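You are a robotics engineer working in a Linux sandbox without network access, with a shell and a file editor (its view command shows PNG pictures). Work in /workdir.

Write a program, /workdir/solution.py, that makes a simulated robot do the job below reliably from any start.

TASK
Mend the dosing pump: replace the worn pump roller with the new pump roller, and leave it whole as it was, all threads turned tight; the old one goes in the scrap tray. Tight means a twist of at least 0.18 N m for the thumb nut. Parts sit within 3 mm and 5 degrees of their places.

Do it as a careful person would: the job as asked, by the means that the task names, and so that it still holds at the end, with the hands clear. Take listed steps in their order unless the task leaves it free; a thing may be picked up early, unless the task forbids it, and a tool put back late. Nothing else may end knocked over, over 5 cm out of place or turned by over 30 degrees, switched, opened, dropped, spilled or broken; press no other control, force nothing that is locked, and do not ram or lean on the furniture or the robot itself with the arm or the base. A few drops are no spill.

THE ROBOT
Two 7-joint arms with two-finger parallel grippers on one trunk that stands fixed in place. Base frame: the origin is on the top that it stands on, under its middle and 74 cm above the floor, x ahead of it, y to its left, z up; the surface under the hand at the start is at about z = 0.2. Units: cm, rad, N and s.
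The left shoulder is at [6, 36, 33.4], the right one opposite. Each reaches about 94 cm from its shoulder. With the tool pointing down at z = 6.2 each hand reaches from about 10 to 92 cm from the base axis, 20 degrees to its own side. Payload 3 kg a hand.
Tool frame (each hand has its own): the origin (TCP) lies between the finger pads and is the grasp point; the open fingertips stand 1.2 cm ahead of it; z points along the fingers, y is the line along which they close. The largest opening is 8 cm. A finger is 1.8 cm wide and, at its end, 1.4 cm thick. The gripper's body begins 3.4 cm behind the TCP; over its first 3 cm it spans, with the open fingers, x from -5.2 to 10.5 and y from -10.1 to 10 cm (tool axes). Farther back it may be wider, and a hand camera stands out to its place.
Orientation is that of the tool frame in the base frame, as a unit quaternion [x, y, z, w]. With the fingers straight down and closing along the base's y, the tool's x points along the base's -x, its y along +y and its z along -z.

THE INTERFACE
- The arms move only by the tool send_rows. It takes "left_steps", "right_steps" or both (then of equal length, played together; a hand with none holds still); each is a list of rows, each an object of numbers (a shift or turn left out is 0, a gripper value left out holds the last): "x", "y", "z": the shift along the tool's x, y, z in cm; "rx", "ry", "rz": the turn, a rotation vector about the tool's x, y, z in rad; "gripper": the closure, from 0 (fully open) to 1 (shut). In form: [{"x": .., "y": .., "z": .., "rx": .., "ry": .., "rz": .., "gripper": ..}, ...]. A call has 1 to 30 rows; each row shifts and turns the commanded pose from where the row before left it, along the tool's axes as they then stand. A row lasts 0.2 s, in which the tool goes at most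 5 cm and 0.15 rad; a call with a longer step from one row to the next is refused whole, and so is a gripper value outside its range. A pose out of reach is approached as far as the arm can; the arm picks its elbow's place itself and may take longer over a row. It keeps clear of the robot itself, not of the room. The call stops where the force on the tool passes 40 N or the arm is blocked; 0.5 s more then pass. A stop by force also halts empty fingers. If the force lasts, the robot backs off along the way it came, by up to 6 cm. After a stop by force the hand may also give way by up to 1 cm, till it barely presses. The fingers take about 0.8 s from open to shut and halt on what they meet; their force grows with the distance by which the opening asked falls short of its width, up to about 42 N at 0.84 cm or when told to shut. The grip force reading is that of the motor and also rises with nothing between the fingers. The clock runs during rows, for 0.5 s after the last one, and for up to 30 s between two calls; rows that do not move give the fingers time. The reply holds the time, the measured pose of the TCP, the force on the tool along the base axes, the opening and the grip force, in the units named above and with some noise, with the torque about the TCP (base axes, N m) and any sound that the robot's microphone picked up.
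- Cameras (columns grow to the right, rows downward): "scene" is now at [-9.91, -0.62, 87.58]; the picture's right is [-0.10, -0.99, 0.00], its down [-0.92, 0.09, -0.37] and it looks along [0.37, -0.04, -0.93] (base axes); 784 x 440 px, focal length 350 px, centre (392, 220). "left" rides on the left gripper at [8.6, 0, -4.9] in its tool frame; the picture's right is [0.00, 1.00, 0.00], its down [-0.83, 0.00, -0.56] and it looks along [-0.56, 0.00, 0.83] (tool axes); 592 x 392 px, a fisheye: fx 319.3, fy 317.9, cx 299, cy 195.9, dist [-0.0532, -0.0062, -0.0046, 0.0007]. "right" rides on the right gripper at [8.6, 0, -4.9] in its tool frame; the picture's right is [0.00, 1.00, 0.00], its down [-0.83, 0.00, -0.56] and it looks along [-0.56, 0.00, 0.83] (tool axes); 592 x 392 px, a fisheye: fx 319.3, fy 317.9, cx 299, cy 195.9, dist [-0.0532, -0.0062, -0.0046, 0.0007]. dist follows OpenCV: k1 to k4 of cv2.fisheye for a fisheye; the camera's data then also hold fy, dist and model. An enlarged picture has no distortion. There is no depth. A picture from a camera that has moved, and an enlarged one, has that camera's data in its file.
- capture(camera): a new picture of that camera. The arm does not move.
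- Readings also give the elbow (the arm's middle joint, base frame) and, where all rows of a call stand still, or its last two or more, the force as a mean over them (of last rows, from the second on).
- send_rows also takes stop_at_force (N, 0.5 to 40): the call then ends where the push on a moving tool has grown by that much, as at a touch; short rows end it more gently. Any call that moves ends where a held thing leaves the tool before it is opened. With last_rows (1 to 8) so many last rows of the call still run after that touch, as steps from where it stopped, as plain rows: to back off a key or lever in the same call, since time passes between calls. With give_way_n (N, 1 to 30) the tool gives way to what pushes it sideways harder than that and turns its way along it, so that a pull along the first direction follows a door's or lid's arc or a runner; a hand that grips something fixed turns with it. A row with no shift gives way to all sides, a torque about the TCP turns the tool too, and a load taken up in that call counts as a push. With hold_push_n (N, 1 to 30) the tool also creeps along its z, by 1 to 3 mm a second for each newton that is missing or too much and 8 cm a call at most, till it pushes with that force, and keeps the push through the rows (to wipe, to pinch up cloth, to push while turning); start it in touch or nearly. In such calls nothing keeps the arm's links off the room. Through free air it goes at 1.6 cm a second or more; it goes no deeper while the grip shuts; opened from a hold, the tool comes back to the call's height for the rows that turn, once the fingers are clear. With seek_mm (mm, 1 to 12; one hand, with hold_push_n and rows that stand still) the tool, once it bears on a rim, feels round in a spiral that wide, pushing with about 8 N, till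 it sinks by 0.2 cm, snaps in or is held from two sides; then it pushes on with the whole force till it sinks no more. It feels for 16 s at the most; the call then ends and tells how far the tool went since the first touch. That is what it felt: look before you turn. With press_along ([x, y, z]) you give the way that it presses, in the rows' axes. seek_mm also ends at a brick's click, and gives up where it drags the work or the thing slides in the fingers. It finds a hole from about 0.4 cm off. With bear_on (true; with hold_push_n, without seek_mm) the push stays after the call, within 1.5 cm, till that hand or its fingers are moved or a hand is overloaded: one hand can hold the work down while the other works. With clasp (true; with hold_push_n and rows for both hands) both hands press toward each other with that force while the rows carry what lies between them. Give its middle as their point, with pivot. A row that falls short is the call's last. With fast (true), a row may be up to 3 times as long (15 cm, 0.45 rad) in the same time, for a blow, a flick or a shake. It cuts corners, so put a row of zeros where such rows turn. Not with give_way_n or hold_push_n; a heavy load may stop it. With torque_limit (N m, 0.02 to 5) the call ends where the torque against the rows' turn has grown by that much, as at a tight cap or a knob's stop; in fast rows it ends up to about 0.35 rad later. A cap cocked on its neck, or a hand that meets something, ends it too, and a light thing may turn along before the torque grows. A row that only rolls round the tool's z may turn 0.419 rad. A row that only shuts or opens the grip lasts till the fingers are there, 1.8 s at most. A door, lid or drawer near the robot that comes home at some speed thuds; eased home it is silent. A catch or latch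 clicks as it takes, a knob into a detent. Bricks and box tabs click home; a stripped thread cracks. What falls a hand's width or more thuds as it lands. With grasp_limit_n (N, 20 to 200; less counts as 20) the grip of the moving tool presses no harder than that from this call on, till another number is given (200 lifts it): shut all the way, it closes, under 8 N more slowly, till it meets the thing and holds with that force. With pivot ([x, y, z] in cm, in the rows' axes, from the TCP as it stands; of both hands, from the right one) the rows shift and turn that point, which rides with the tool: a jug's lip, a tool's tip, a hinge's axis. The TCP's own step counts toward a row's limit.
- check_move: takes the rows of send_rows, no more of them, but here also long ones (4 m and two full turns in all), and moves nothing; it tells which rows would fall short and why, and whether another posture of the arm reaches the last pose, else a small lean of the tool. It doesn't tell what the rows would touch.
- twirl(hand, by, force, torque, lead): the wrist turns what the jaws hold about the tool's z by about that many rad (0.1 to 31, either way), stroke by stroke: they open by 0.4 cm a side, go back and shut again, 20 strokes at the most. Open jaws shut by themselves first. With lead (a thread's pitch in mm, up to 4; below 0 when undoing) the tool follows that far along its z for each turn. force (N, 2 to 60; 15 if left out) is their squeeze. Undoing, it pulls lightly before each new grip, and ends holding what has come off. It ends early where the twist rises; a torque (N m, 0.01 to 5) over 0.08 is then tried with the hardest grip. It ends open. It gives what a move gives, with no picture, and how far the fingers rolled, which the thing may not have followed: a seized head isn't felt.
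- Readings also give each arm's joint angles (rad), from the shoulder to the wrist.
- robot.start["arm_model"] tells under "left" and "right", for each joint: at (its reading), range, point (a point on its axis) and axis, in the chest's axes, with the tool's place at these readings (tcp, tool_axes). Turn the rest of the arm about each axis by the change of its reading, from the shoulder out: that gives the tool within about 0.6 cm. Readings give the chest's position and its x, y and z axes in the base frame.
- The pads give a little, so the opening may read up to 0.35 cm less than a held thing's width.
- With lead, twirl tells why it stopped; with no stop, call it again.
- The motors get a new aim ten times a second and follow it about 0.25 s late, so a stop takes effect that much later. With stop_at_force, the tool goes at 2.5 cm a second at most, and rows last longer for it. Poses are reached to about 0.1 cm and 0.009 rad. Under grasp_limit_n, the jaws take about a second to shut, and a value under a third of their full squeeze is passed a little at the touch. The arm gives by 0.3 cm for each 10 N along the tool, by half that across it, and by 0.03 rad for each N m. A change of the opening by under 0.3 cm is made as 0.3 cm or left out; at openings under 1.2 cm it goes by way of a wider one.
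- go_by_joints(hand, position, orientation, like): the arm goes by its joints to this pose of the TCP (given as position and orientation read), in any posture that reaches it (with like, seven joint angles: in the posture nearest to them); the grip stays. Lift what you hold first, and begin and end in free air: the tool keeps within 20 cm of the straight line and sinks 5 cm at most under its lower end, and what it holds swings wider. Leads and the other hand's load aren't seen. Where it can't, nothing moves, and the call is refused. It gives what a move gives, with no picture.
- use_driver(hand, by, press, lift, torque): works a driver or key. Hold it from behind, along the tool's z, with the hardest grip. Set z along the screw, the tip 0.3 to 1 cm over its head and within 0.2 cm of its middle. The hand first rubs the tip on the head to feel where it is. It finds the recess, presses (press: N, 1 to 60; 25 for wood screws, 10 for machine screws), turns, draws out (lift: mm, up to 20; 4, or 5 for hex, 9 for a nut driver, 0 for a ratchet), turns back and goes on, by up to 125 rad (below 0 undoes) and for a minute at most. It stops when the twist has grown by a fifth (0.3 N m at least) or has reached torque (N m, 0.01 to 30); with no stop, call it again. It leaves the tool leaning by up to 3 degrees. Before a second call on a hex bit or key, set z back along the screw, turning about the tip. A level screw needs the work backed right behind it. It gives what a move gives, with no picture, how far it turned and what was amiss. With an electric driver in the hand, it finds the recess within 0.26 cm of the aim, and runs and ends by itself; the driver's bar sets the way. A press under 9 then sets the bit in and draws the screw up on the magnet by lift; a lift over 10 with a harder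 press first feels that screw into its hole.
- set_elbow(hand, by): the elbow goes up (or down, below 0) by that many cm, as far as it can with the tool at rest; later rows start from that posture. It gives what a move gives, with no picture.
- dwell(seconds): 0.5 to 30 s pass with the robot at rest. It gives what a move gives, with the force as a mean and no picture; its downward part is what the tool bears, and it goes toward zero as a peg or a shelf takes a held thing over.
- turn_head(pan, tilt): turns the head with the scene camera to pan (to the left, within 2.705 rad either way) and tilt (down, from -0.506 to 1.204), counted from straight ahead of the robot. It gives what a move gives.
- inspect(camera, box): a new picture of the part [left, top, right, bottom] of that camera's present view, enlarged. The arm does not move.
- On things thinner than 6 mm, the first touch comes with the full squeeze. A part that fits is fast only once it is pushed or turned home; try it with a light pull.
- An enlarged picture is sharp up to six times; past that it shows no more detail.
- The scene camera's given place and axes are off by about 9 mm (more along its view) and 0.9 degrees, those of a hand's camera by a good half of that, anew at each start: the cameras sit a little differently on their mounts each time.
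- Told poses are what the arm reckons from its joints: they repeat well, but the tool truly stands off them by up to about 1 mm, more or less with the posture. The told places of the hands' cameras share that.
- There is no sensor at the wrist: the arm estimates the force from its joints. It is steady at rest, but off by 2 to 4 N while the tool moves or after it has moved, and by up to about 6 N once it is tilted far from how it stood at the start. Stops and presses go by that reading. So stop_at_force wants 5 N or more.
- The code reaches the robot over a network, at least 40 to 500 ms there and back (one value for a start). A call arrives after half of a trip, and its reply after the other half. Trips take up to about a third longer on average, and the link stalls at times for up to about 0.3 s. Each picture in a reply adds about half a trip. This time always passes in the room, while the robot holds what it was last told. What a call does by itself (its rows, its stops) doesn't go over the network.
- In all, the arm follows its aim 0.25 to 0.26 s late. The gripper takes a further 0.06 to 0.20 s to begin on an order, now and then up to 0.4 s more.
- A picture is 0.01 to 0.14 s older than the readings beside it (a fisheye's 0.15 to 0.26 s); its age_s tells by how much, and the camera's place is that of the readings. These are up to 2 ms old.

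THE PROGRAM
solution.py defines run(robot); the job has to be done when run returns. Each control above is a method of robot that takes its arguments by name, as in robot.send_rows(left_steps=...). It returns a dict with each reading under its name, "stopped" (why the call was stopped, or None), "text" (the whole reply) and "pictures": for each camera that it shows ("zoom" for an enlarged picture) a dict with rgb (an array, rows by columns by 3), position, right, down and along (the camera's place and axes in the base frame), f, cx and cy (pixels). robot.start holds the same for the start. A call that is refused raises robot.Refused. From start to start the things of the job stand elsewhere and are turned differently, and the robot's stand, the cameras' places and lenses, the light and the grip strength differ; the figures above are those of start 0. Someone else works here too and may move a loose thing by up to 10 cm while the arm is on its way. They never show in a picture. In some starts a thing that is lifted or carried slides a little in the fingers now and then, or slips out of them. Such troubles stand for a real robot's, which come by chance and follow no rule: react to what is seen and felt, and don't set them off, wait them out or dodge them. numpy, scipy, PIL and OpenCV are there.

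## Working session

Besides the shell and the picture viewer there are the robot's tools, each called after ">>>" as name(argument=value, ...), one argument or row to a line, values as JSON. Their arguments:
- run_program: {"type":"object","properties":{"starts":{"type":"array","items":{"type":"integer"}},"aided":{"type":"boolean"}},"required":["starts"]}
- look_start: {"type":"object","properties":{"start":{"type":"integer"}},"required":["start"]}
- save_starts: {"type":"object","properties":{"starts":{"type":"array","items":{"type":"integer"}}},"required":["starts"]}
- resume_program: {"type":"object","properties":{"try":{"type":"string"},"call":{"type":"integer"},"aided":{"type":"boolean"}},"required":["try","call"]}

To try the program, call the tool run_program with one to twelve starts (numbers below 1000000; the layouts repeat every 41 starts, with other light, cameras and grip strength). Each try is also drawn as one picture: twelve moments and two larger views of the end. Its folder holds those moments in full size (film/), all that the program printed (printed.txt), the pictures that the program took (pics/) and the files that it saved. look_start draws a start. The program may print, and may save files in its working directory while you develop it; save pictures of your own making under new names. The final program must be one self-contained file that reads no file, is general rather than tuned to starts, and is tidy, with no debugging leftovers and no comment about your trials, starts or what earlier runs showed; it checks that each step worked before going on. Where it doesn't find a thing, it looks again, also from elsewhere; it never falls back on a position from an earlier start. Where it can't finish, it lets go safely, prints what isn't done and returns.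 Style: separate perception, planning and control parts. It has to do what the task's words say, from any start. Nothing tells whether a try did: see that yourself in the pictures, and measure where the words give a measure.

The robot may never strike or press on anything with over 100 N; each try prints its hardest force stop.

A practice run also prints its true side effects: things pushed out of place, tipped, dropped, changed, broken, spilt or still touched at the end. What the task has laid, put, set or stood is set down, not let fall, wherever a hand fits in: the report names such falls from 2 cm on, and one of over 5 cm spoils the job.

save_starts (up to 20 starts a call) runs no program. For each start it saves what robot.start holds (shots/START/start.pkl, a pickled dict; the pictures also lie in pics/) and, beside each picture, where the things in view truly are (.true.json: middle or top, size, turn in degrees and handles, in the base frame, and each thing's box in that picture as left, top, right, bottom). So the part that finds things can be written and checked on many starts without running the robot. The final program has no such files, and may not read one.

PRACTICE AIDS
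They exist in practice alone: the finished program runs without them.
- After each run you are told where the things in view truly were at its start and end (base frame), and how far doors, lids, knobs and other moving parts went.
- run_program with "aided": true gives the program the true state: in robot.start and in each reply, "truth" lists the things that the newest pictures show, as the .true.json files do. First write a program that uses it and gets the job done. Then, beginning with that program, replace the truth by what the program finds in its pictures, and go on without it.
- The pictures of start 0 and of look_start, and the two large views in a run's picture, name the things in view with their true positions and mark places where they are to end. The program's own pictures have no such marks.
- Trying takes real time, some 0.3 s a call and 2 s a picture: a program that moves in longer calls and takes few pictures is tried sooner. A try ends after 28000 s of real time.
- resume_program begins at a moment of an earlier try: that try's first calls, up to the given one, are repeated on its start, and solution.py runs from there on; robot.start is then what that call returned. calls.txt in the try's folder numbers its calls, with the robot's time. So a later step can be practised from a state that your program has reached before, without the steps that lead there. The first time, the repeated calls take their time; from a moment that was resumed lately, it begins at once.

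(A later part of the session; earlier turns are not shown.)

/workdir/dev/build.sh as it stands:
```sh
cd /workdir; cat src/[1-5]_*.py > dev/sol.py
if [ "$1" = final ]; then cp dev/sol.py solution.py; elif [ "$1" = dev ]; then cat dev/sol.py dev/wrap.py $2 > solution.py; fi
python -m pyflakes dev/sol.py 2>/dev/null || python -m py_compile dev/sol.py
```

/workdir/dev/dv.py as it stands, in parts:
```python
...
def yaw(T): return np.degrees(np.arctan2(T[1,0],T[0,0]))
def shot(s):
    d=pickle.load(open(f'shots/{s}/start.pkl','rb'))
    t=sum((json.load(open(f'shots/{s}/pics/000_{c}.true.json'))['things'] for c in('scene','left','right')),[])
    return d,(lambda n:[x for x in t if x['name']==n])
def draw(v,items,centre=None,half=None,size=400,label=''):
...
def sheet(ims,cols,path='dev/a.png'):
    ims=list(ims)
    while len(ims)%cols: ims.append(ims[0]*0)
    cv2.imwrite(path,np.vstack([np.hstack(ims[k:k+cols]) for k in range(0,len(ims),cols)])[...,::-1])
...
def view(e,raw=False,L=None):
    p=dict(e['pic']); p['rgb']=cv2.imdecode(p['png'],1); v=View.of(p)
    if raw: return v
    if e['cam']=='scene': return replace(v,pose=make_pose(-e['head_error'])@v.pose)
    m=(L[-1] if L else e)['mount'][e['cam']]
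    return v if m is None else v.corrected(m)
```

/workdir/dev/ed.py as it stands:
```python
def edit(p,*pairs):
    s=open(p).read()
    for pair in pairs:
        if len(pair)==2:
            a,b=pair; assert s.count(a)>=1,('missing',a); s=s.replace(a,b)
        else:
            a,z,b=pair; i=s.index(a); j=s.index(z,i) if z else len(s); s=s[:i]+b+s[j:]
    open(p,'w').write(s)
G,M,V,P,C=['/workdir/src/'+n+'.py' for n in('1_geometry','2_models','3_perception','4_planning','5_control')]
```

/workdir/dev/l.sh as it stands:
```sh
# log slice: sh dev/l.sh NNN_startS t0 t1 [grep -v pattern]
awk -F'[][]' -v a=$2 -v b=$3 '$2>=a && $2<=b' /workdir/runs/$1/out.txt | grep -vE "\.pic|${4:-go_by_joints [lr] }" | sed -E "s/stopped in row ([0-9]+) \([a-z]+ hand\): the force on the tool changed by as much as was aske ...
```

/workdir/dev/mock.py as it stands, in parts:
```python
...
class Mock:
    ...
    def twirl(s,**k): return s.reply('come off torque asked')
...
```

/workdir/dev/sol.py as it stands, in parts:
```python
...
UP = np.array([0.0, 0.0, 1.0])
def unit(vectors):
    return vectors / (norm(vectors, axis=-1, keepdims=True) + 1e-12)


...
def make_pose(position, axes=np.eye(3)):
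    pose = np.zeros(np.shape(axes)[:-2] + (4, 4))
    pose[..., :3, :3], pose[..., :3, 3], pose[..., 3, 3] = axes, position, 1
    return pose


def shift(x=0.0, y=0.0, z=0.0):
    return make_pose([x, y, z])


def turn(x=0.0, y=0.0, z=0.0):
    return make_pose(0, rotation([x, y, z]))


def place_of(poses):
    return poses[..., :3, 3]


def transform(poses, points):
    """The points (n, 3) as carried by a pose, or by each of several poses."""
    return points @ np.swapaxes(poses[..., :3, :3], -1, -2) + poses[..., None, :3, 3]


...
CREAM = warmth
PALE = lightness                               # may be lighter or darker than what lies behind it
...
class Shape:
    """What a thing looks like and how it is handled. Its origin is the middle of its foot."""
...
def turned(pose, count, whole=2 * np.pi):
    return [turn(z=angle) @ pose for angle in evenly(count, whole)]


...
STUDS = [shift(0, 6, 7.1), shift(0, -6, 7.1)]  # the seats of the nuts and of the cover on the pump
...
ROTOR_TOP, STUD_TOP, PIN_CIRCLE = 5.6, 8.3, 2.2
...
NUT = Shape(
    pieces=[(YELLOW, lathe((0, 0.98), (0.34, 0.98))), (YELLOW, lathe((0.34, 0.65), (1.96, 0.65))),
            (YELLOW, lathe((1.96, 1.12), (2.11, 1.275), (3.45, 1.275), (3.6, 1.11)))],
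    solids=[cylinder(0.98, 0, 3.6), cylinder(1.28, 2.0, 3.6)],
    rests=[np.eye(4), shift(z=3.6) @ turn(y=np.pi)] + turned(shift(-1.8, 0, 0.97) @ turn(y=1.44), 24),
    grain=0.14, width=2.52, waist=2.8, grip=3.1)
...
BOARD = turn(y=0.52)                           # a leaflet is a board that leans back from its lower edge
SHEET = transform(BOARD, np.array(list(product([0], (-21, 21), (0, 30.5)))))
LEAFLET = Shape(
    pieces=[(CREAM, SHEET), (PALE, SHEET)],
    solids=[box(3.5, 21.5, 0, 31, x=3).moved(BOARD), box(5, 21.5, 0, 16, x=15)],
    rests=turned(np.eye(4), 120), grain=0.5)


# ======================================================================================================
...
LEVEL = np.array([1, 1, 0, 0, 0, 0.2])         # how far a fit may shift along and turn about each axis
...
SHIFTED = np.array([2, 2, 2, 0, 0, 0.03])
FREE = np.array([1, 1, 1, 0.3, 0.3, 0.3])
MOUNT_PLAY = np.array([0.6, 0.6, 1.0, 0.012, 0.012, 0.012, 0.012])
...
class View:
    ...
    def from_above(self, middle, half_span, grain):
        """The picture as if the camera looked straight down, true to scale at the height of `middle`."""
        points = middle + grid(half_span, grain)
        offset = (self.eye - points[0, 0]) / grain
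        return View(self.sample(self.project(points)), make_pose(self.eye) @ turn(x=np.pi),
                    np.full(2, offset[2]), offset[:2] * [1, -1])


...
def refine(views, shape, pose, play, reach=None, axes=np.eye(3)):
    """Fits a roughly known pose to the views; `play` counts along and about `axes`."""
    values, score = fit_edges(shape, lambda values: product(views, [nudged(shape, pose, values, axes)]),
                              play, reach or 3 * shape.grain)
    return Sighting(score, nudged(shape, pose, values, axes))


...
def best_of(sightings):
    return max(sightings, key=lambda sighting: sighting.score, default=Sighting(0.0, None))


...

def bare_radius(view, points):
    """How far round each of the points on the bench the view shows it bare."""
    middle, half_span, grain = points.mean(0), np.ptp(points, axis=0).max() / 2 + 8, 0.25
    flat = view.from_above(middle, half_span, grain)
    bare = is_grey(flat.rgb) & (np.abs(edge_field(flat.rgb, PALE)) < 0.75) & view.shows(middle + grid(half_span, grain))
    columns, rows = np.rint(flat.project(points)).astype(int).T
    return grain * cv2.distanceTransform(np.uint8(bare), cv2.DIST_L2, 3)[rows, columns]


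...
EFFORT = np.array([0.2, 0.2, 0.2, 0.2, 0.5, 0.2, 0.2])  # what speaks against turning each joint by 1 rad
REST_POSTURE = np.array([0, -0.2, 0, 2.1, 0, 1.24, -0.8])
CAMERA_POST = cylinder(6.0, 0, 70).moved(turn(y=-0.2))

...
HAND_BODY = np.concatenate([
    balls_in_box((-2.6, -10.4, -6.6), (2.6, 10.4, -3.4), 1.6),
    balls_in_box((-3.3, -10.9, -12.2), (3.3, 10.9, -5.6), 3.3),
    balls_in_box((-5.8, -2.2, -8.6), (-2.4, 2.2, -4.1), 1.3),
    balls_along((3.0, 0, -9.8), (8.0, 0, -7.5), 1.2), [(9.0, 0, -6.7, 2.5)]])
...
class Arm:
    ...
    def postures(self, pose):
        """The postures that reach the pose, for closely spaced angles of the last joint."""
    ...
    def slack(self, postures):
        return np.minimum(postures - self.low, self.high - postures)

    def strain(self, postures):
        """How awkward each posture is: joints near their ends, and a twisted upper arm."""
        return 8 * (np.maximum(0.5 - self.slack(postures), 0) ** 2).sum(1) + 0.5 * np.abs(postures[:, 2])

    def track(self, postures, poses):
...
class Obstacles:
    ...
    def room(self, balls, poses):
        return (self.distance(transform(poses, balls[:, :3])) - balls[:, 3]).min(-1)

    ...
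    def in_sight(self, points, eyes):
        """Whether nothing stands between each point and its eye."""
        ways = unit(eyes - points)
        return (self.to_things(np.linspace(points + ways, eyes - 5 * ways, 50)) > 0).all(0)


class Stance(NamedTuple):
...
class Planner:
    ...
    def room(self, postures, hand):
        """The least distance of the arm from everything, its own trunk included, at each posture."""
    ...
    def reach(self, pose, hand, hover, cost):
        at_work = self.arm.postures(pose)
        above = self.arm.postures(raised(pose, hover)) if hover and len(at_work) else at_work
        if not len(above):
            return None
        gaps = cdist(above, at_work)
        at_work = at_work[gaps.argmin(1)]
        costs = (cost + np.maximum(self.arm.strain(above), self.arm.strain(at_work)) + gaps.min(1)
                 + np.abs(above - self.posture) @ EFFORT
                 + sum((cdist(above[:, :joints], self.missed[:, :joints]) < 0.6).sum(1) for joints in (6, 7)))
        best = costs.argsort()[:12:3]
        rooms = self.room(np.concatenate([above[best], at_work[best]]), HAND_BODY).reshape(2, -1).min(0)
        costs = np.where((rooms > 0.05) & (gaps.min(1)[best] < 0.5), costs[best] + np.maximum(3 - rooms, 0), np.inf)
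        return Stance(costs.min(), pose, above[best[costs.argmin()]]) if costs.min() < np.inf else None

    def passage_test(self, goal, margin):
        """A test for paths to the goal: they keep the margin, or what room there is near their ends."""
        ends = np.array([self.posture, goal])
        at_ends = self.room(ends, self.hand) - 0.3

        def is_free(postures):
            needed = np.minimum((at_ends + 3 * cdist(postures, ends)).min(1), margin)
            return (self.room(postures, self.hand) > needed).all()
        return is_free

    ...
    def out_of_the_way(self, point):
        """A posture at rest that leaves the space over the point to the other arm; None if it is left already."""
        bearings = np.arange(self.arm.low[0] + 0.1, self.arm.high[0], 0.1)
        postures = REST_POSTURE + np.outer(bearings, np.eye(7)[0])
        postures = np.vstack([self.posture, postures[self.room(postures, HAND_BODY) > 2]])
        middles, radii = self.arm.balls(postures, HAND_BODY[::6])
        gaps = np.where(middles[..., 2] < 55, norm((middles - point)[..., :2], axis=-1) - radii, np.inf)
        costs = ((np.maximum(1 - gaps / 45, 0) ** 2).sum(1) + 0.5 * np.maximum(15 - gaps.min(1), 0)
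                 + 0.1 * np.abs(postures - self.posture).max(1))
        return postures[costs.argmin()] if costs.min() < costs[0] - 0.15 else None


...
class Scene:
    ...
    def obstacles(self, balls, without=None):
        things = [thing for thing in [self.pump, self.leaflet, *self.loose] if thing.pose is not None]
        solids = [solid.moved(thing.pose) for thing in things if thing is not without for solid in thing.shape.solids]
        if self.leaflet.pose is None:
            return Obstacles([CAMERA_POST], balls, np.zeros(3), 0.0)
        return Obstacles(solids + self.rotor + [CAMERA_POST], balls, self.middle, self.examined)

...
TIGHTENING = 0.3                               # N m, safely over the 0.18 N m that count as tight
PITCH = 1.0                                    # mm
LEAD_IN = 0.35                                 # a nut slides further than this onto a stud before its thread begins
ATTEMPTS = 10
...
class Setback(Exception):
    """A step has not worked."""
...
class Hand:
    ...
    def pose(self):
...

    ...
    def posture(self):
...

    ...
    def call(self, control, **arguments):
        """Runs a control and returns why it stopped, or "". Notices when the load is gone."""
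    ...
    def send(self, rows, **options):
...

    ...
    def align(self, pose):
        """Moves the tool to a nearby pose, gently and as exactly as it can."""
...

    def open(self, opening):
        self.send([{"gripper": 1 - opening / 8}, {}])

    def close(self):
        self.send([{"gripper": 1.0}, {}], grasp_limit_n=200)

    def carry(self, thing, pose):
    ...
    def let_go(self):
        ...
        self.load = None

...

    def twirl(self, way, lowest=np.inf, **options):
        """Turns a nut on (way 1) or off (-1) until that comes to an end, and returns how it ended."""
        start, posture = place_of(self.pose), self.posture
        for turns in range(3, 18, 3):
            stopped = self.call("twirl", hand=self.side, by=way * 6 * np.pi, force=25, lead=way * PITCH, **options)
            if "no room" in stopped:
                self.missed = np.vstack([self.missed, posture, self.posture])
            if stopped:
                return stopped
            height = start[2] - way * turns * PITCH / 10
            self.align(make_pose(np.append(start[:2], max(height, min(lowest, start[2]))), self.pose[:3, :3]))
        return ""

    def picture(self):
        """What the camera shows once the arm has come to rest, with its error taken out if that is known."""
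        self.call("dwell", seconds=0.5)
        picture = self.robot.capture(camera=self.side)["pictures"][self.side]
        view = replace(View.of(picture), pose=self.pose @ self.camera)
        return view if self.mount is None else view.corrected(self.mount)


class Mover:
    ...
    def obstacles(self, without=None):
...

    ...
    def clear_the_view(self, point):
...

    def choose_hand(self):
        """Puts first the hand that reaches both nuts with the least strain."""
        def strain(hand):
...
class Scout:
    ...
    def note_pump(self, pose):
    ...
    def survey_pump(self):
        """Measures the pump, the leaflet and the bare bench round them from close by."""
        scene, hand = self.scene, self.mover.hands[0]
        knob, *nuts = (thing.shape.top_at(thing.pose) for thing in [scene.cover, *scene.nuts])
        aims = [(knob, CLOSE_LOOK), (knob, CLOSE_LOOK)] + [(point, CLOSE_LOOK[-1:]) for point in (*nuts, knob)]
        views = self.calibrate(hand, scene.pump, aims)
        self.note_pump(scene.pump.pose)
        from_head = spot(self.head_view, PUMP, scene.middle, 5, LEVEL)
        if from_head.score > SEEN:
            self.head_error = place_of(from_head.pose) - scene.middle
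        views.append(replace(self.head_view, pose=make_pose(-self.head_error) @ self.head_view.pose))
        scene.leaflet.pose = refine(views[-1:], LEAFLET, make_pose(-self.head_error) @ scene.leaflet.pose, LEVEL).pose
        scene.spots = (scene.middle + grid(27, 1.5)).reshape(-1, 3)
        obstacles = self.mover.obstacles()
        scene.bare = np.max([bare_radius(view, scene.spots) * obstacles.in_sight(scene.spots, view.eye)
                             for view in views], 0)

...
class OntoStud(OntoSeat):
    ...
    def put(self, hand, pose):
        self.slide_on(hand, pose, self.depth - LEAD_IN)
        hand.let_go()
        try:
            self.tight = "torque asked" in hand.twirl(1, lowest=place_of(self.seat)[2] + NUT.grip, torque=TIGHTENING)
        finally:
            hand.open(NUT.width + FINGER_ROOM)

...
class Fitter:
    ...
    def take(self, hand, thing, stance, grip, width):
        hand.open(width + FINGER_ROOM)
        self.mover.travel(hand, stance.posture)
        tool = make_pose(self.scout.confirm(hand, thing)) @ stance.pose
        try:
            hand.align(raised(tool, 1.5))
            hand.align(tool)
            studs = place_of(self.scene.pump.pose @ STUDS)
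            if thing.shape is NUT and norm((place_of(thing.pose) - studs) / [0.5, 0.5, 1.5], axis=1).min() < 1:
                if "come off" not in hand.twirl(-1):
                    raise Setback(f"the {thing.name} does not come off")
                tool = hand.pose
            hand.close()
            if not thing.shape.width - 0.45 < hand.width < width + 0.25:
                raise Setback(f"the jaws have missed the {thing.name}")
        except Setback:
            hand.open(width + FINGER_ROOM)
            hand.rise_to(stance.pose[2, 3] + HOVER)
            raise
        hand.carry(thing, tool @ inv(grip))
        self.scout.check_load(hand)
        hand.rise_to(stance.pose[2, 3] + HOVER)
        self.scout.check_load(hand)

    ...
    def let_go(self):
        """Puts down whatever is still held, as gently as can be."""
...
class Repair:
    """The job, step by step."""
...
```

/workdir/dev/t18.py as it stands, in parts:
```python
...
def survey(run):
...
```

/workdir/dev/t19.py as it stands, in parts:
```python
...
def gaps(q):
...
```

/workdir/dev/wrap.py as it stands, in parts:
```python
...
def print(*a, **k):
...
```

```bash
cd /workdir/dev && cat > e.py <<'E'
from ed import *
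edit(P,
('''        """How awkward each posture is: joints near their ends, and a twisted upper arm."""
        return 8 * (np.maximum(0.5 - self.slack(postures), 0) ** 2).sum(1) + 0.5 * np.abs(postures[:, 2])
''','''        """How awkward each posture is: joints near their ends, a twisted upper arm, the wrist at the shoulder."""
        return (8 * (np.maximum(0.5 - self.slack(postures), 0) ** 2).sum(1) + 0.5 * np.abs(postures[:, 2])
                + 25 * np.maximum(postures[:, 3] - 2.75, 0))

    def free_roll(self, posture, way):
        """How far the tool can roll this way about its z before the last joint comes within 1 rad of its end."""
        rises = way * self.axes[6] @ self.tool_at_zero[:3, 2] > 0
        return abs((self.high if rises else self.low)[6] - posture[6]) - 1
'''))
edit(C,
('    def twirl(self, way','    def picture(self):','''    def twirl(self, way, travel, **options):
        """Turns a nut on (way 1) or off (-1), stroke by stroke, and returns how that ended.

        The hand follows the nut along the thread for `travel` cm at most.
        """
        start, turns = place_of(self.pose), 0.0
        while turns < MOST_TURNS:
            stroke = float(max(self.arm.free_roll(self.posture, way), 0.3))
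            stopped = self.call("twirl", hand=self.side, by=way * stroke, force=25, lead=way * PITCH, **options)
            if "no room" in stopped or "blocked" in stopped:
                self.missed = np.vstack([self.missed, self.posture])
            if stopped:
                return stopped
            turns += stroke / (2 * np.pi)
            self.send([{"rz": float(-way * self.arm.free_roll(self.posture, -way) / 12)}] * 12)
            self.align(make_pose(start - way * min(turns * PITCH / 10, travel) * UP, self.pose[:3, :3]))
        return ""

'''),
('''    def open(self, opening):
        self.send([{"gripper": 1 - opening / 8}, {}])
''','''    def open(self, opening):
        for _ in range(3):
            if not self.send([{"gripper": 1 - opening / 8}, {}]) and self.width > opening - 0.4:
                return
        raise Setback(f"the {self.side} hand does not open")
'''),
('hand.twirl(1, lowest=place_of(self.seat)[2] + NUT.grip, torque=TIGHTENING)','hand.twirl(1, travel, torque=TIGHTENING)'),
('''        hand.let_go()
        try:
            self.tight''','''        travel = place_of(hand.pose @ hand.held - pose)[2]
        hand.let_go()
        try:
            self.tight'''),
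('hand.twirl(-1)','hand.twirl(-1, STUD_TOP - STUDS[0][2, 3])'),
('''LEAD_IN = 0.35 ''','''MOST_TURNS = 15
LEAD_IN = 0.35 '''),
)
E
python e.py && cd .. && sh dev/build.sh && sh dev/l.sh 014_start4 1240 1256 'xxx' 220; sed -n 1,200p dev/mock.py
```

```text
[1242] .537 twirl l 0 {'by': 18.85, 'force': 25, 'lead': 1.0, 'torque': 0.3} [30.96 51.68 11.01] F [-9.2 17.2 -0.1] Mz -0.11 w 2.55 1.082 STOP the arm was blocked; the commanded pose is now the measured one 
[1243] .538 l 2 [30.97 51.67 11.1 ] F [-1.3 1.1 0.3] Mz -0.13 w 3.53 STOP stopped in row 1 (left hand): the force on the tool passed its limit at 58 N (the readings are from after the stop); the commanded pose is now the
[1245] .539 l 5 {saf: 35} [30.99 51.96 13.47] F [-0.7 -0.4 -0.8] Mz -0.16 w 2.55 
[1245] joint_way: 3 rise 60 from [-2.73 0.72 1.8 2.93 -0.92 0.77 -0.77] to [-2.61 1.39 1.84 2.91 -1.27 1.45 -1. ] (pic 112)
[1247] .540 go_by_joints l 0 [32.76 53.41 17.88] F [-0.5 -0.5 -0.3] Mz -0.12 w 2.55 
[1248] .541 go_by_joints l 0 [33. 56.33 21.24] F [-0.6 -1.1 -1.9] Mz -0.05 w 2.55 
[1248] REFUSED go_by_joints it found no way there; nothing moved {'hand': 'left', 'position': [31.018965171948153, 51.49499237422201, 18.56796394767889], 'orientation': [0.6087614290094896, 0.7933533402906451, -1.1344294
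[1250] .544 l 3 [31. 51.52 18.54] F [-1.9 -0.5 0.1] Mz 0.05 w 2.55 
[1255] .548 l 12 [31.05 51.56 18.58] F [-1.2 -1. -1.4] Mz 0.08 w 2.55 
[1256] examine: first thumb nut True sc 0.96 [31.02 51.53 9.69] lean 0.0 ERR [ 0.02 0.03 -0.01] truetilt 0 (pic 114)
[1256] plan_pick: first thumb nut left OntoStud cost 5.1 slant -0 (pic 114)
"""Kinematic dry run of the planning on saved layouts: python dev/mock.py [-v] starts..."""
from dv import *
import sol, types
class Mock:
    class Refused(Exception): pass
    def __init__(s,d):
        s.start=d; s.arm={h:Arm(d,h) for h in('left','right')}; s.q={h:np.array(d[h+'_joint angles']) for h in s.arm}; s.w={h:8 for h in s.arm}; s.nj=0; s.want=2
    def reply(s,stopped=None):
        r={'stopped':stopped,'text':''}
        for h in s.arm:
            T=s.arm[h].tool(s.q[h][None])[0]; r.update({h+'_position':T[:3,3],h+'_orientation':Rotation.from_matrix(T[:3,:3]).as_quat(),h+'_joint angles':s.q[h],h+'_width':s.w[h]})
        return r
    def run(s,h,rows):
        q=s.q[h]; T=s.arm[h].tool(q[None])[0]
        for r in rows:
            v=np.array([r.get(k,0) for k in('x','y','z','rx','ry','rz')]); T=T@make_pose(v[:3],rotation(v[3:]))
            q=s.arm[h].track(q[None]+0.003,T[None])
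            if q is None: return None
            q=q[0]
        c=s.arm[h].postures(T)
        if len(c) and norm(c-q,axis=1).min()<0.3: q=c[norm(c-q,axis=1).argmin()]
        return q
    def send_rows(s,left_steps=None,right_steps=None,**k):
        h='left' if left_steps else 'right'; rows=left_steps or right_steps
        if 'gripper' in rows[0]: g=rows[0]['gripper']; s.w[h]=s.want if g==1 else 8*(1-g); return s.reply()
        q=s.run(h,rows)
        if q is not None: s.q[h]=q
        return s.reply()
    def check_move(s,left_steps=None,right_steps=None): return {'text':'fall short' if s.run('left' if left_steps else 'right',left_steps or right_steps) is None else ''}
    def go_by_joints(s,hand,like,**k): s.q[hand]=np.array(like); s.nj+=1; return s.reply()
    def twirl(s,**k): return s.reply('come off torque asked')
    def dwell(s,**k): return s.reply()
def dry(start,verbose=False,override=None,slip=None):
    d,T=shot(start); R=Mock(d); job=Repair(R); sc=job.scene; log=[]
    say=lambda *a:log.append(' '.join(map(str,a)))
    sol.print=lambda t:None if t.startswith('Done') else say('!!',t)
    c=T('pump cover')[0]; P=make_pose([*c['centre'][:2],.2])@turn(z=np.radians(c['yaw']+90))
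    lf=T('dosing pump leaflet') or [{'centre':np.add(c['centre'],[23,3,0]),'yaw':-90}]
    new=min(T('pump roller'),key=lambda x:x['centre'][2]); tr_=T('doser scrap')[0]
    truth={sc.new_roller:make_pose(np.add(new['centre'],[0,0,-1.1])),sc.tray:make_pose([*tr_['top'][:2],.2])@turn(z=np.radians(tr_['yaw']+90)),sc.worn_roller:P@shift(-2.2,0,ROTOR_TOP)}
    if override: override(sc,truth,P)
    sol.Hand.picture=lambda h:types.SimpleNamespace(eye=transform(h.pose,CAMERA_IN_HAND)[0])
    S=job.scout
    def find_pump():
        S.note_pump(P); job.mover.choose_hand()
        for h in job.mover.hands[::-1]: job.mover.clear_the_way(h,sc.middle)
        sc.leaflet.pose=make_pose([*lf[0]['centre'][:2],.2])@turn(z=np.radians(lf[0]['yaw']+90))@shift(-9.4)
    def survey():
        vs=[]; knob,*nuts=(t.shape.top_at(t.pose) for t in[sc.cover,*sc.nuts])
        for p,hh in [(knob,CLOSE_LOOK)]*2+[(p,CLOSE_LOOK[-1:]) for p in(*nuts,knob)]: vs.append(S.look(job.mover.hands[0],p,hh,unlike=vs))
        sc.spots=(sc.middle+grid(27,1.5)).reshape(-1,3); r=transform(inv(P),sc.spots)
        sc.bare=np.min([abs(r[:,0]+8.5),abs(r[:,1]+23),abs(r[:,1]-25)],0)*job.mover.obstacles().in_sight(sc.spots,S.head_view.eye)*(r[:,1]>-23)
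    def examine(h,t,g,*a):
        t.pose=g; a=S.look(h,t.shape.top_at(g),CLOSE_LOOK,t); b=S.look(h,t.shape.top_at(g),CLOSE_LOOK,t,unlike=[a]); t.last=g
        base=norm(unit(a.eye-place_of(g))-unit(b.eye-place_of(g)))
        if base<0.35: say('small baseline',t.name,round(base,2))
        return True
    def worn():
        w=truth[sc.worn_roller]; sc.rotor=[WORN_ROLLER.solids[0].moved(P@sp@inv(P)@w) for sp in SPINS[8::8]]+[PIN.moved(w)]; sc.worn_roller.pose=w; return make_pose(place_of(w))
    S.find_pump,S.survey_pump,S.examine,S.find_worn_roller=find_pump,survey,examine,worn
    S.guesses=lambda t:[t.pose if t.pose is not None else truth.get(t,t.last)]
    S.glance_round=lambda:None; S.confirm=lambda h,t:np.zeros(3); S.check_load=lambda h:None; S.keep_track=lambda:None
    def put(g,h,pose):
        t=h.load; h.move(pose@inv(h.held)); h.release(); g.tight=True
        if lean_of(t.pose)<0.5: t.pose=t.last=make_pose(place_of(pose)*[1,1,0]+[0,0,pose[2,3] if lean_of(pose)<.01 else .2])@turn(z=np.arctan2(pose[1,0],pose[0,0]))
        truth.pop(t,None); say(f'  {t.name[:8]}>{type(g).__name__[:6]}{place_of(pose)[:2].round().astype(int)}'+(f' lean{np.degrees(lean_of(pose)):.0f}' if lean_of(pose)>.01 else ''))
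        if slip: slip(sc,t,P)
    sol.Aside.put=sol.OntoSeat.put=sol.OntoStud.put=put
    take=job.fitter.take
    def take2(h,t,st,grip,width):
        R.want=width; sl=np.degrees(np.arctan2(-grip[0,2],-grip[2,2]))
        if abs(sl)>1 or h is not job.mover.hands[0]: say(f'  [{h.side} slant {sl:.0f} cost {st.cost:.1f}]')
        take(h,t,st,grip,width)
    job.fitter.take=take2
    t0=time.process_time(); job.carry_out()
    print(start,job.mover.hands[0].side,f'cpu {time.process_time()-t0:.0f} swings {R.nj}',''.join(l for l in log if verbose or '>' not in l or ('Aside' in l and 'new' in l))[:600 if not verbose else None],flush=True)
    return job
if __name__=='__main__':
    for a in sys.argv[1:]:
        if a!='-v': dry(int(a),'-v' in sys.argv)
```

```bash
cd /workdir && cat > dev/t20.py <<'E'
from t18 import *
HEMP=transform(BOARD, np.array(list(product([0], (-21, 21), (0, 5)))))
HEM=Shape(pieces=[(CREAM,HEMP),(PALE,HEMP)],solids=[],rests=[],grain=0.3)
ims=[]
for run in sys.argv[1:]:
    h,vs,T,est=survey(run); T=T@shift(0.7)
    E=refine([h],LEAFLET,make_pose(est,T[:3,:3]),LEVEL).pose
    flats=[v.from_above(place_of(E),26,0.2) for v in vs]
    out=[]
    for dx in (0,-1.5,1.5):
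        r=refine(flats,HEM,E@shift(dx),np.array([2,0,0,0,0,0.03]),2.5,E[:3,:3]); out.append(f'{place_of(inv(T)@r.pose)[0]:.2f} yaw {yaw(inv(T)@r.pose):.1f} sc {r.score:.2f}')
        if dx==0: R=r.pose
    print(run,'head',place_of(inv(T)@E)[:2],f'{yaw(inv(T)@E):.1f}',out)
    ims.append(draw(flats[0],[(HEM,E),(HEM,R)],centre=(130,130),half=130,label=run,size=330))
sheet(ims,4)
E
python dev/t20.py 012_start1 012_start24 012_start6 012_start4 012_start28 012_start17 014_start4 014_start11 014_start13 014_start17 014_start23 014_start28
```

```text
012_start1 head [-0.25 -0.39] 0.4 ['-0.44 yaw 0.4 sc 0.19', '-0.44 yaw 0.4 sc 0.19', '-0.44 yaw 0.4 sc 0.19']
012_start24 head [-0.54 -0.66] 0.9 ['-0.62 yaw 0.4 sc 0.22', '-0.66 yaw 0.7 sc 0.23', '-0.61 yaw 0.4 sc 0.22']
012_start6 head [-0.38 -0.33] -0.0 ['-0.67 yaw 0.3 sc 0.22', '-0.67 yaw 0.3 sc 0.22', '-0.65 yaw 0.1 sc 0.22']Traceback (most recent call last):
  File "/workdir/dev/t20.py", line 6, in <module>
    h,vs,T,est=survey(run); T=T@shift(0.7)
               ~~~~~~^^^^^
  File "/workdir/dev/t18.py", line 5, in survey
    m=re.search(r'survey_pump: (\w+) .*leaflet \[(.*?)\].*pic (\d+)',txt); n=int(m[3])
                                                                                 ~^^^
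TypeError: 'NoneType' object is not subscriptable
```

View /workdir/dev/a.png

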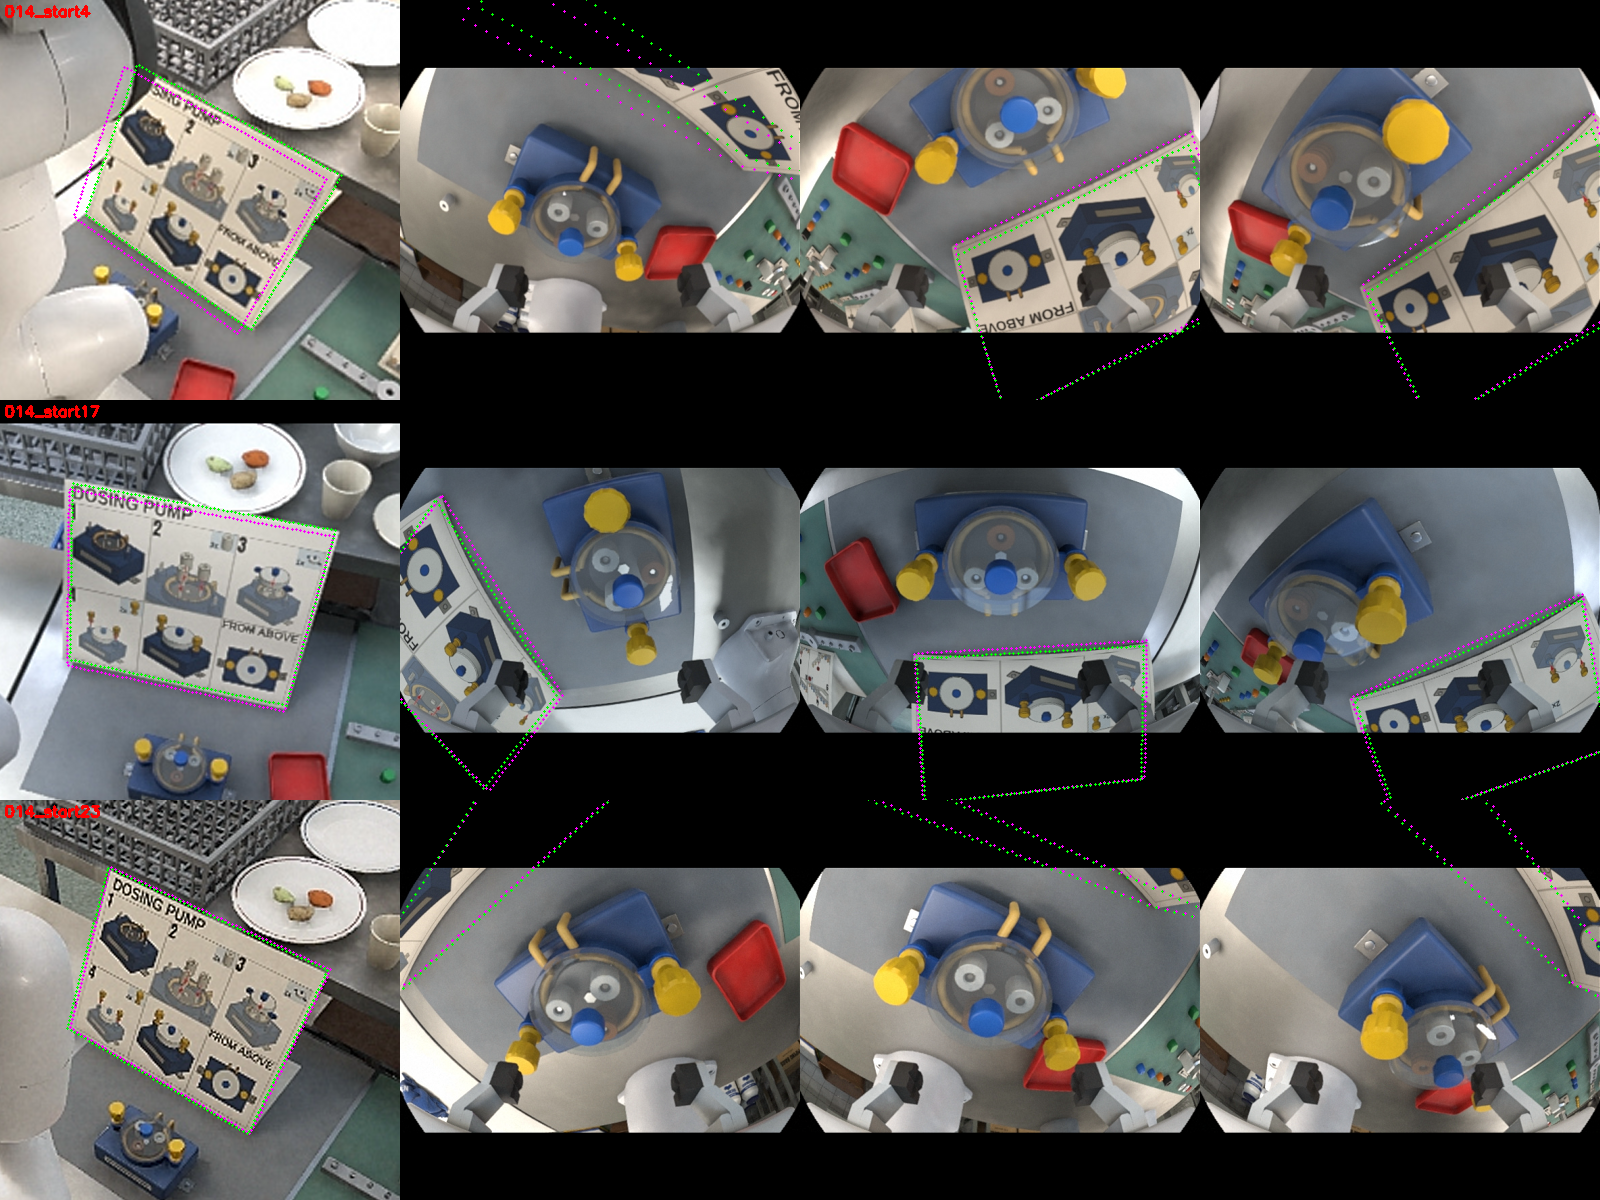

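```bash
cd /workdir && python dev/t20.py 012_start1 012_start24 012_start6 012_start28 012_start17 014_start4 014_start11 014_start13 014_start17 014_start23 014_start28
```

```text
012_start1 head [-0.25 -0.39] 0.4 ['-0.44 yaw 0.4 sc 0.19', '-0.44 yaw 0.4 sc 0.19', '-0.44 yaw 0.4 sc 0.19']
012_start24 head [-0.54 -0.66] 0.9 ['-0.62 yaw 0.4 sc 0.22', '-0.66 yaw 0.7 sc 0.23', '-0.61 yaw 0.4 sc 0.22']
012_start6 head [-0.38 -0.33] -0.0 ['-0.67 yaw 0.3 sc 0.22', '-0.67 yaw 0.3 sc 0.22', '-0.65 yaw 0.1 sc 0.22']
012_start28 head [-0.45 -0.47] -0.9 ['-0.52 yaw -0.3 sc 0.15', '-0.53 yaw -0.3 sc 0.15', '-0.52 yaw -0.3 sc 0.15']
012_start17 head [ 0.72 -0.07] -2.7 ['-0.37 yaw -0.2 sc 0.24', '-0.37 yaw -0.3 sc 0.24', '1.44 yaw -3.9 sc 0.09']
014_start4 head [ 1.45 -1.24] 0.5 ['-0.03 yaw 1.6 sc 0.13', '-0.55 yaw -0.0 sc 0.19', '2.81 yaw 1.1 sc 0.07']
014_start11 head [-0.63 -0.25] -0.1 ['-0.56 yaw -0.0 sc 0.29', '-0.56 yaw -0.0 sc 0.29', '-0.56 yaw -0.0 sc 0.29']
014_start13 head [-0.81 -0.02] 0.3 ['-0.77 yaw -0.2 sc 0.26', '-0.79 yaw -0.3 sc 0.27', '-0.76 yaw -0.2 sc 0.26']
014_start17 head [ 0.06 -0.32] -0.9 ['-0.41 yaw -0.3 sc 0.23', '-0.41 yaw -0.3 sc 0.23', '1.16 yaw -1.5 sc 0.10']
014_start23 head [-1.08  0.3 ] -1.7 ['-0.79 yaw 0.3 sc 0.17', '-1.99 yaw -4.3 sc 0.10', '-0.79 yaw 0.3 sc 0.17']
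014_start28 head [-0.31 -0.44] -0.8 ['-0.36 yaw 0.6 sc 0.16', '-0.36 yaw 0.6 sc 0.16', '-0.33 yaw 0.5 sc 0.15']
```

```bash
cd /workdir/dev && cat > e.py <<'E'
from ed import *
edit(M,
('''SHEET = transform(BOARD, np.array(list(product([0], (-21, 21), (0, 30.5)))))
''','''SHEET, HEM = (transform(BOARD, np.array(list(product([0], (-21, 21), (0, top))))) for top in (30.5, 5))
'''),
('''    rests=turned(np.eye(4), 120), grain=0.5)
''','''    rests=turned(np.eye(4), 120), grain=0.5)
LEAFLET_HEM = Shape(pieces=[(CREAM, HEM), (PALE, HEM)], solids=[], rests=[], grain=0.3)
'''))
edit(V,
('''FREE = np''','''TO_AND_FRO = np.array([2, 0, 0, 0, 0, 0.03])
FREE = np'''),
('''def bare_radius(''','''def refine_leaflet(views, pose):
    """The leaflet's pose, set right by its lower edge if the views from close by show that."""
    flat = [view.from_above(place_of(pose), 26, 0.2) for view in views]
    best = best_of(refine(flat, LEAFLET_HEM, pose @ shift(back), TO_AND_FRO, 2.5, pose[:3, :3])
                   for back in (-3, -1.5, 0, 1.5))
    return best.pose if best.score > 0.11 else pose


def bare_radius('''))
edit(C,
('''        views.append(replace(self.head_view, pose=make_pose(-self.head_error) @ self.head_view.pose))
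        scene.leaflet.pose = refine(views[-1:], LEAFLET, make_pose(-self.head_error) @ scene.leaflet.pose, LEVEL).pose
''','''        scene.leaflet.pose = refine_leaflet(views, make_pose(-self.head_error) @ scene.leaflet.pose)
        views.append(replace(self.head_view, pose=make_pose(-self.head_error) @ self.head_view.pose))
'''))
edit(P,
('''CAMERA_POST = ''','''HEAD = np.array([-10.0, 0.0, 88.0])
CAMERA_POST = '''),
('''        """A posture at rest that leaves the space over the point to the other arm; None if it is left already."""''',
'''        """A posture at rest that leaves the point to the other arm and to the head's view; None if it is left."""'''),
('''        costs = ((np.maximum(1 - gaps / 45, 0) ** 2).sum(1) + 0.5 * np.maximum(15 - gaps.min(1), 0)
                 + 0.1 * np.abs(postures - self.posture).max(1))
''','''        off_sight = norm(np.cross(middles - point, unit(HEAD - point)), axis=-1) - radii
        costs = ((np.maximum(1 - np.minimum(gaps / 45, off_sight / 15), 0) ** 2).sum(1)
                 + 0.5 * np.maximum(15 - gaps.min(1), 0) + 0.1 * np.abs(postures - self.posture).max(1))
'''))
E
python e.py && cd .. && sh dev/build.sh && cat > dev/t21.py <<'E'
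from dv import *
from mock import Mock
for s in range(30):
    d,T=shot(s); job=Repair(Mock(d)); c=T('pump cover')[0]
    P=make_pose([*c['centre'][:2],.2])@turn(z=np.radians(c['yaw']+90)); job.scout.note_pump(P); job.mover.choose_hand()
    job.mover.clear_the_view(job.scene.middle)
    eye=job.scout.head_view.eye
    print(s,place_of(P)[:2].round(),eye.round(),[(h.side[0],place_of(h.pose).round().tolist()) for h in job.mover.hands],job.mover.obstacles().in_sight(place_of(P@STUDS)+4*UP,eye))
E
OMP_NUM_THREADS=1 python dev/t21.py
```

```text
0 [26. 10.] [-10.  -1.  88.] [('r', [38.0, -74.0, 41.0]), ('l', [6.0, 86.0, 41.0])] [ True  True]
1 [31. 16.] [-10.   2.  88.] [('r', [55.0, -29.0, 41.0]), ('l', [42.0, 70.0, 41.0])] [ True  True]
2 [31. 16.] [-13.   5.  88.] [('r', [55.0, -29.0, 41.0]), ('l', [-8.0, 84.0, 41.0])] [ True  True]
3 [31. 10.] [-10.  -1.  88.] [('r', [56.0, -34.0, 41.0]), ('l', [42.0, 70.0, 41.0])] [ True  True]
4 [31. 46.] [-13.   7.  89.] [('l', [-38.0, 59.0, 41.0]), ('r', [48.0, 3.0, 32.0])] [False  True]
5 [ 53. -45.] [-10.  -7.  91.] [('r', [-3.0, -85.0, 41.0]), ('l', [48.0, 0.0, 31.0])] [ True  True]
6 [31. 16.] [-9.  1. 89.] [('r', [55.0, -29.0, 41.0]), ('l', [42.0, 70.0, 41.0])] [ True  True]
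7 [26. 10.] [-10.   2.  87.] [('r', [38.0, -74.0, 41.0]), ('l', [38.0, 74.0, 41.0])] [ True  True]
8 [26. 10.] [-9.  2. 88.] [('r', [38.0, -74.0, 41.0]), ('l', [42.0, 70.0, 41.0])] [ True  True]
9 [31. 10.] [-9.  0. 88.] [('r', [56.0, -34.0, 41.0]), ('l', [42.0, 70.0, 41.0])] [ True  True]
10 [26. 10.] [-9.  0. 88.] [('r', [38.0, -74.0, 41.0]), ('l', [42.0, 70.0, 41.0])] [ True  True]
11 [21. 10.] [-11.   2.  87.] [('r', [38.0, -74.0, 41.0]), ('l', [6.0, 86.0, 41.0])] [ True  True]
12 [31. 16.] [-10.   5.  89.] [('r', [55.0, -29.0, 41.0]), ('l', [42.0, 70.0, 41.0])] [ True  True]
13 [26. 10.] [-10.  -0.  87.] [('r', [38.0, -74.0, 41.0]), ('l', [42.0, 70.0, 41.0])] [ True  True]
14 [31. 16.] [-10.   2.  88.] [('r', [55.0, -29.0, 41.0]), ('l', [38.0, 74.0, 41.0])] [ True  True]
15 [31. 20.] [-10.   1.  88.] [('r', [38.0, -74.0, 41.0]), ('l', [38.0, 74.0, 41.0])] [ True  True]
16 [26. 10.] [-10.  -1.  88.] [('r', [38.0, -74.0, 41.0]), ('l', [50.0, 48.0, 38.0])] [ True  True]
17 [26. 10.] [-10.  -0.  88.] [('r', [38.0, -74.0, 41.0]), ('l', [6.0, 86.0, 41.0])] [ True  True]
18 [26. 10.] [-9.  1. 88.] [('r', [38.0, -74.0, 41.0]), ('l', [42.0, 70.0, 41.0])] [ True  True]
19 [26. 10.] [-10.   0.  88.] [('r', [38.0, -74.0, 41.0]), ('l', [6.0, 86.0, 41.0])] [ True  True]
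20 [26. 10.] [-10.   2.  88.] [('r', [38.0, -74.0, 41.0]), ('l', [6.0, 86.0, 41.0])] [ True  True]
21 [26. 10.] [-10.   1.  87.] [('r', [38.0, -74.0, 41.0]), ('l', [6.0, 86.0, 41.0])] [ True  True]
22 [31. 10.] [-9. -2. 88.] [('r', [56.0, -34.0, 41.0]), ('l', [42.0, 70.0, 41.0])] [ True  True]
23 [31. 36.] [-10.   4.  88.] [('l', [-36.0, 63.0, 41.0]), ('r', [38.0, -74.0, 41.0])] [ True  True]
24 [26. 10.] [-10.   0.  88.] [('r', [38.0, -74.0, 41.0]), ('l', [47.0, 50.0, 35.0])] [ True  True]
25 [31. 10.] [-9. -1. 88.] [('r', [56.0, -34.0, 41.0]), ('l', [42.0, 70.0, 41.0])] [ True  True]
26 [26. 10.] [-11.   3.  87.] [('r', [-8.0, -84.0, 41.0]), ('l', [42.0, 70.0, 41.0])] [ True  True]
27 [31. 36.] [-12.   6.  88.] [('l', [-38.0, 59.0, 41.0]), ('r', [62.0, 0.0, 29.0])] [ True  True]
28 [31. 36.] [-10.   4.  89.] [('l', [-36.0, 63.0, 41.0]), ('r', [38.0, -74.0, 41.0])] [ True  True]
29 [31. 16.] [-10.   4.  88.] [('r', [55.0, -29.0, 41.0]), ('l', [-8.0, 84.0, 41.0])] [ True  True]
```

```bash
cd /workdir && sed -i "s/    def twirl(s,\*\*k): return s.reply('come off torque asked')/    def twirl(s,hand,**k):\n        if '-v' in sys.argv: print('   twirl',s.q[hand],round(k['by'],1))\n        return s.reply('come off torque asked')/" dev/mock.py && (OMP_NUM_THREADS=1 python dev/mock.py -v 4 27 > /tmp/m1.txt 2>&1 & OMP_NUM_THREADS=1 python dev/mock.py -v 28 5 11 > /tmp/m2.txt 2>&1; wait; cat /tmp/m1.txt /tmp/m2.txt)
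```

```text
   twirl [ 0.3   0.34 -1.03  2.56 -2.5  -0.49 -2.85] -3.9
   twirl [ 0.98  0.32 -1.33  2.72 -2.39 -0.46 -2.6 ] -3.7
4 left cpu 28 swings 131   first th>Aside[38 32]  second t>Aside[31 64]  cover>Aside[ 6 62]  worn rol>IntoTr[28 26]  new roll>OntoSe[29 46]  cover>OntoSe[31 46]  first th>OntoSt[31 52]  second t>OntoSt[31 40]
   twirl [ 0.88  0.31 -1.29  2.7  -2.41 -0.46 -2.65] -3.7
   twirl [-1.79 -0.32  1.84  2.7  -2.39 -0.47 -2.2 ] -3.3
27 left cpu 80 swings 123   first th>Aside[43 20]  second t>Aside[20 14]  cover>Aside[36 58]  [right slant -0 cost 2.2]  worn rol>Aside[43 13]  worn rol>IntoTr[32 20]  new roll>Aside[25 55]  new roll>Aside[25 55]  new roll>Aside[25 55]  new roll>Aside[25 55]  new roll>Aside[25 55]  new roll>Aside[25 55]  new roll>Aside[25 55]  new roll>Aside[25 55]  new roll>Aside[43 13]  [left slant 11 cost 0.8]  new roll>OntoSe[29 36]!! Giving up, as the new roller could not be brought to its place.!! Not done: fit the new roller, put the cover back, screw the nuts tight.
   twirl [ 0.89  0.32 -1.31  2.71 -2.39 -0.47  0.2 ] -0.9
   twirl [ 1.34  0.32 -1.29  2.7  -2.4  -0.47  0.95] -0.3
28 left cpu 90 swings 109   first th>Aside[20 14]  second t>Aside[36 52]  cover>Aside[42 58]  [right slant -0 cost 2.2]  worn rol>Aside[24 22]  worn rol>IntoTr[35 18]  new roll>Aside[26 56]  new roll>Aside[26 56]  new roll>Aside[26 56]  new roll>Aside[26 56]  new roll>Aside[26 56]  new roll>Aside[26 56]  new roll>Aside[26 56]  new roll>Aside[26 56]  new roll>Aside[26 56]  new roll>Aside[26 56]!! Giving up, as the new roller could not be brought to its place.!! Not done: fit the new roller, put the cover back, screw the nuts tight.
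   twirl [ 0.37  0.15 -0.45  2.62  0.18  0.39  0.55] -3.2
   twirl [-0.27  0.34  0.02  2.28 -0.01  0.52 -2.6 ] -0.3
5 right cpu 23 swings 34   first th>Aside[ 47 -57]  second t>Aside[ 55 -61]  cover>Aside[ 44 -28]  worn rol>IntoTr[ 32 -45]  new roll>OntoSe[ 52 -46]  cover>OntoSe[ 53 -45]  first th>OntoSt[ 49 -41]  second t>OntoSt[ 58 -49]
   twirl [ 1.44  0.37 -0.14  2.23  0.1   0.54 -0.35] -2.3
   twirl [ 1.19  0.13  0.03  2.62 -0.01  0.38 -0.35] -2.3
11 right cpu 41 swings 106 small baseline new roller 0.34  first th>Aside[26 27]  second t>Aside[  8 -10]  cover>Aside[ 32 -14]  worn rol>IntoTr[21 -7]small baseline new roller 0.34  [right slant -20 cost 7.8]  new roll>Aside[ 45 -14]  new roll>OntoSe[19 10]  cover>OntoSe[21 10]  first th>OntoSt[21 16]  second t>OntoSt[21  4]
```

```bash
cd /workdir/dev && cat > e.py <<'E'
from ed import *
edit(P,
('''        if not len(above):
            return None
        gaps = cdist''','''    def passage_test''','''        gaps = cdist(above, at_work)
        near = gaps.min(1, initial=np.inf) < 0.5
        if not near.any():
            return None
        above, at_work = above[near], at_work[gaps[near].argmin(1)]
        costs = (cost + np.maximum(self.arm.strain(above), self.arm.strain(at_work)) + norm(above - at_work, axis=1)
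                 + np.abs(above - self.posture) @ EFFORT
                 + sum((cdist(above[:, :joints], self.missed[:, :joints]) < 0.6).sum(1) for joints in (6, 7)))
        for best in np.split(costs.argsort()[::3], [4, 16]):
            if len(best):
                rooms = self.room(np.concatenate([above[best], at_work[best]]), HAND_BODY).reshape(2, -1).min(0)
                totals = np.where(rooms > 0.05, costs[best] + np.maximum(3 - rooms, 0), np.inf)
                if totals.min() < np.inf:
                    return Stance(totals.min(), pose, above[best[totals.argmin()]])
        return None

'''))
E
python e.py && cd .. && sh dev/build.sh && (OMP_NUM_THREADS=1 python dev/mock.py -v 4 27 23 > /tmp/m1.txt 2>&1 & OMP_NUM_THREADS=1 python dev/mock.py -v 28 5 11 > /tmp/m2.txt 2>&1; wait; cat /tmp/m1.txt /tmp/m2.txt)
```

```text
   twirl [ 0.3   0.34 -1.03  2.56 -2.5  -0.49 -2.85] -3.9
   twirl [ 0.98  0.32 -1.33  2.72 -2.39 -0.46 -2.6 ] -3.7
4 left cpu 28 swings 131   first th>Aside[38 32]  second t>Aside[31 64]  cover>Aside[ 6 62]  worn rol>IntoTr[28 26]  new roll>OntoSe[29 46]  cover>OntoSe[31 46]  first th>OntoSt[31 52]  second t>OntoSt[31 40]
   twirl [ 0.88  0.31 -1.29  2.7  -2.41 -0.46 -2.65] -3.7
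   twirl [-1.79 -0.32  1.84  2.7  -2.39 -0.47 -2.2 ] -3.3
27 left cpu 29 swings 118   first th>Aside[43 20]  second t>Aside[20 14]  cover>Aside[36 58]  worn rol>IntoTr[32 20]  new roll>OntoSe[29 36]  cover>OntoSe[31 36]  first th>OntoSt[31 42]  second t>OntoSt[31 30]
   twirl [ 0.87  0.31 -1.29  2.7  -2.42 -0.46 -2.65] -3.7
   twirl [ 1.34  0.32 -1.29  2.69 -2.4  -0.47  0.95] -0.3
23 left cpu 28 swings 125   first th>Aside[34 19]  second t>Aside[43 16]  cover>Aside[32 58]  worn rol>IntoTr[22 19]  new roll>OntoSe[29 36]  cover>OntoSe[31 36]  first th>OntoSt[31 42]  second t>OntoSt[31 30]
   twirl [ 0.89  0.32 -1.31  2.71 -2.39 -0.47  0.2 ] -0.9
   twirl [ 1.34  0.32 -1.29  2.7  -2.4  -0.47  0.95] -0.3
28 left cpu 30 swings 133   first th>Aside[20 14]  second t>Aside[36 52]  cover>Aside[42 58]  worn rol>IntoTr[35 18]  new roll>OntoSe[29 36]  cover>OntoSe[31 36]  first th>OntoSt[31 42]  second t>OntoSt[31 30]
   twirl [ 0.37  0.15 -0.45  2.62  0.18  0.39  0.55] -3.2
   twirl [-0.27  0.34  0.02  2.28 -0.01  0.52 -2.6 ] -0.3
5 right cpu 24 swings 34   first th>Aside[ 47 -57]  second t>Aside[ 55 -61]  cover>Aside[ 44 -28]  worn rol>IntoTr[ 32 -45]  new roll>OntoSe[ 52 -46]  cover>OntoSe[ 53 -45]  first th>OntoSt[ 49 -41]  second t>OntoSt[ 58 -49]
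   twirl [ 1.44  0.37 -0.14  2.23  0.1   0.54 -0.35] -2.3
   twirl [ 1.19  0.13  0.03  2.62 -0.01  0.38 -0.35] -2.3
11 right cpu 37 swings 100 small baseline new roller 0.34  first th>Aside[26 27]  second t>Aside[ 6 12]  cover>Aside[  8 -10]  worn rol>IntoTr[21 -7]small baseline new roller 0.34  [right slant -20 cost 7.8]  new roll>Aside[ 32 -12]  new roll>OntoSe[19 10]  cover>OntoSe[21 10]  first th>OntoSt[21 16]  second t>OntoSt[21  4]
```

```bash
cd /workdir && sh dev/build.sh dev
```

```text
(no output)
```

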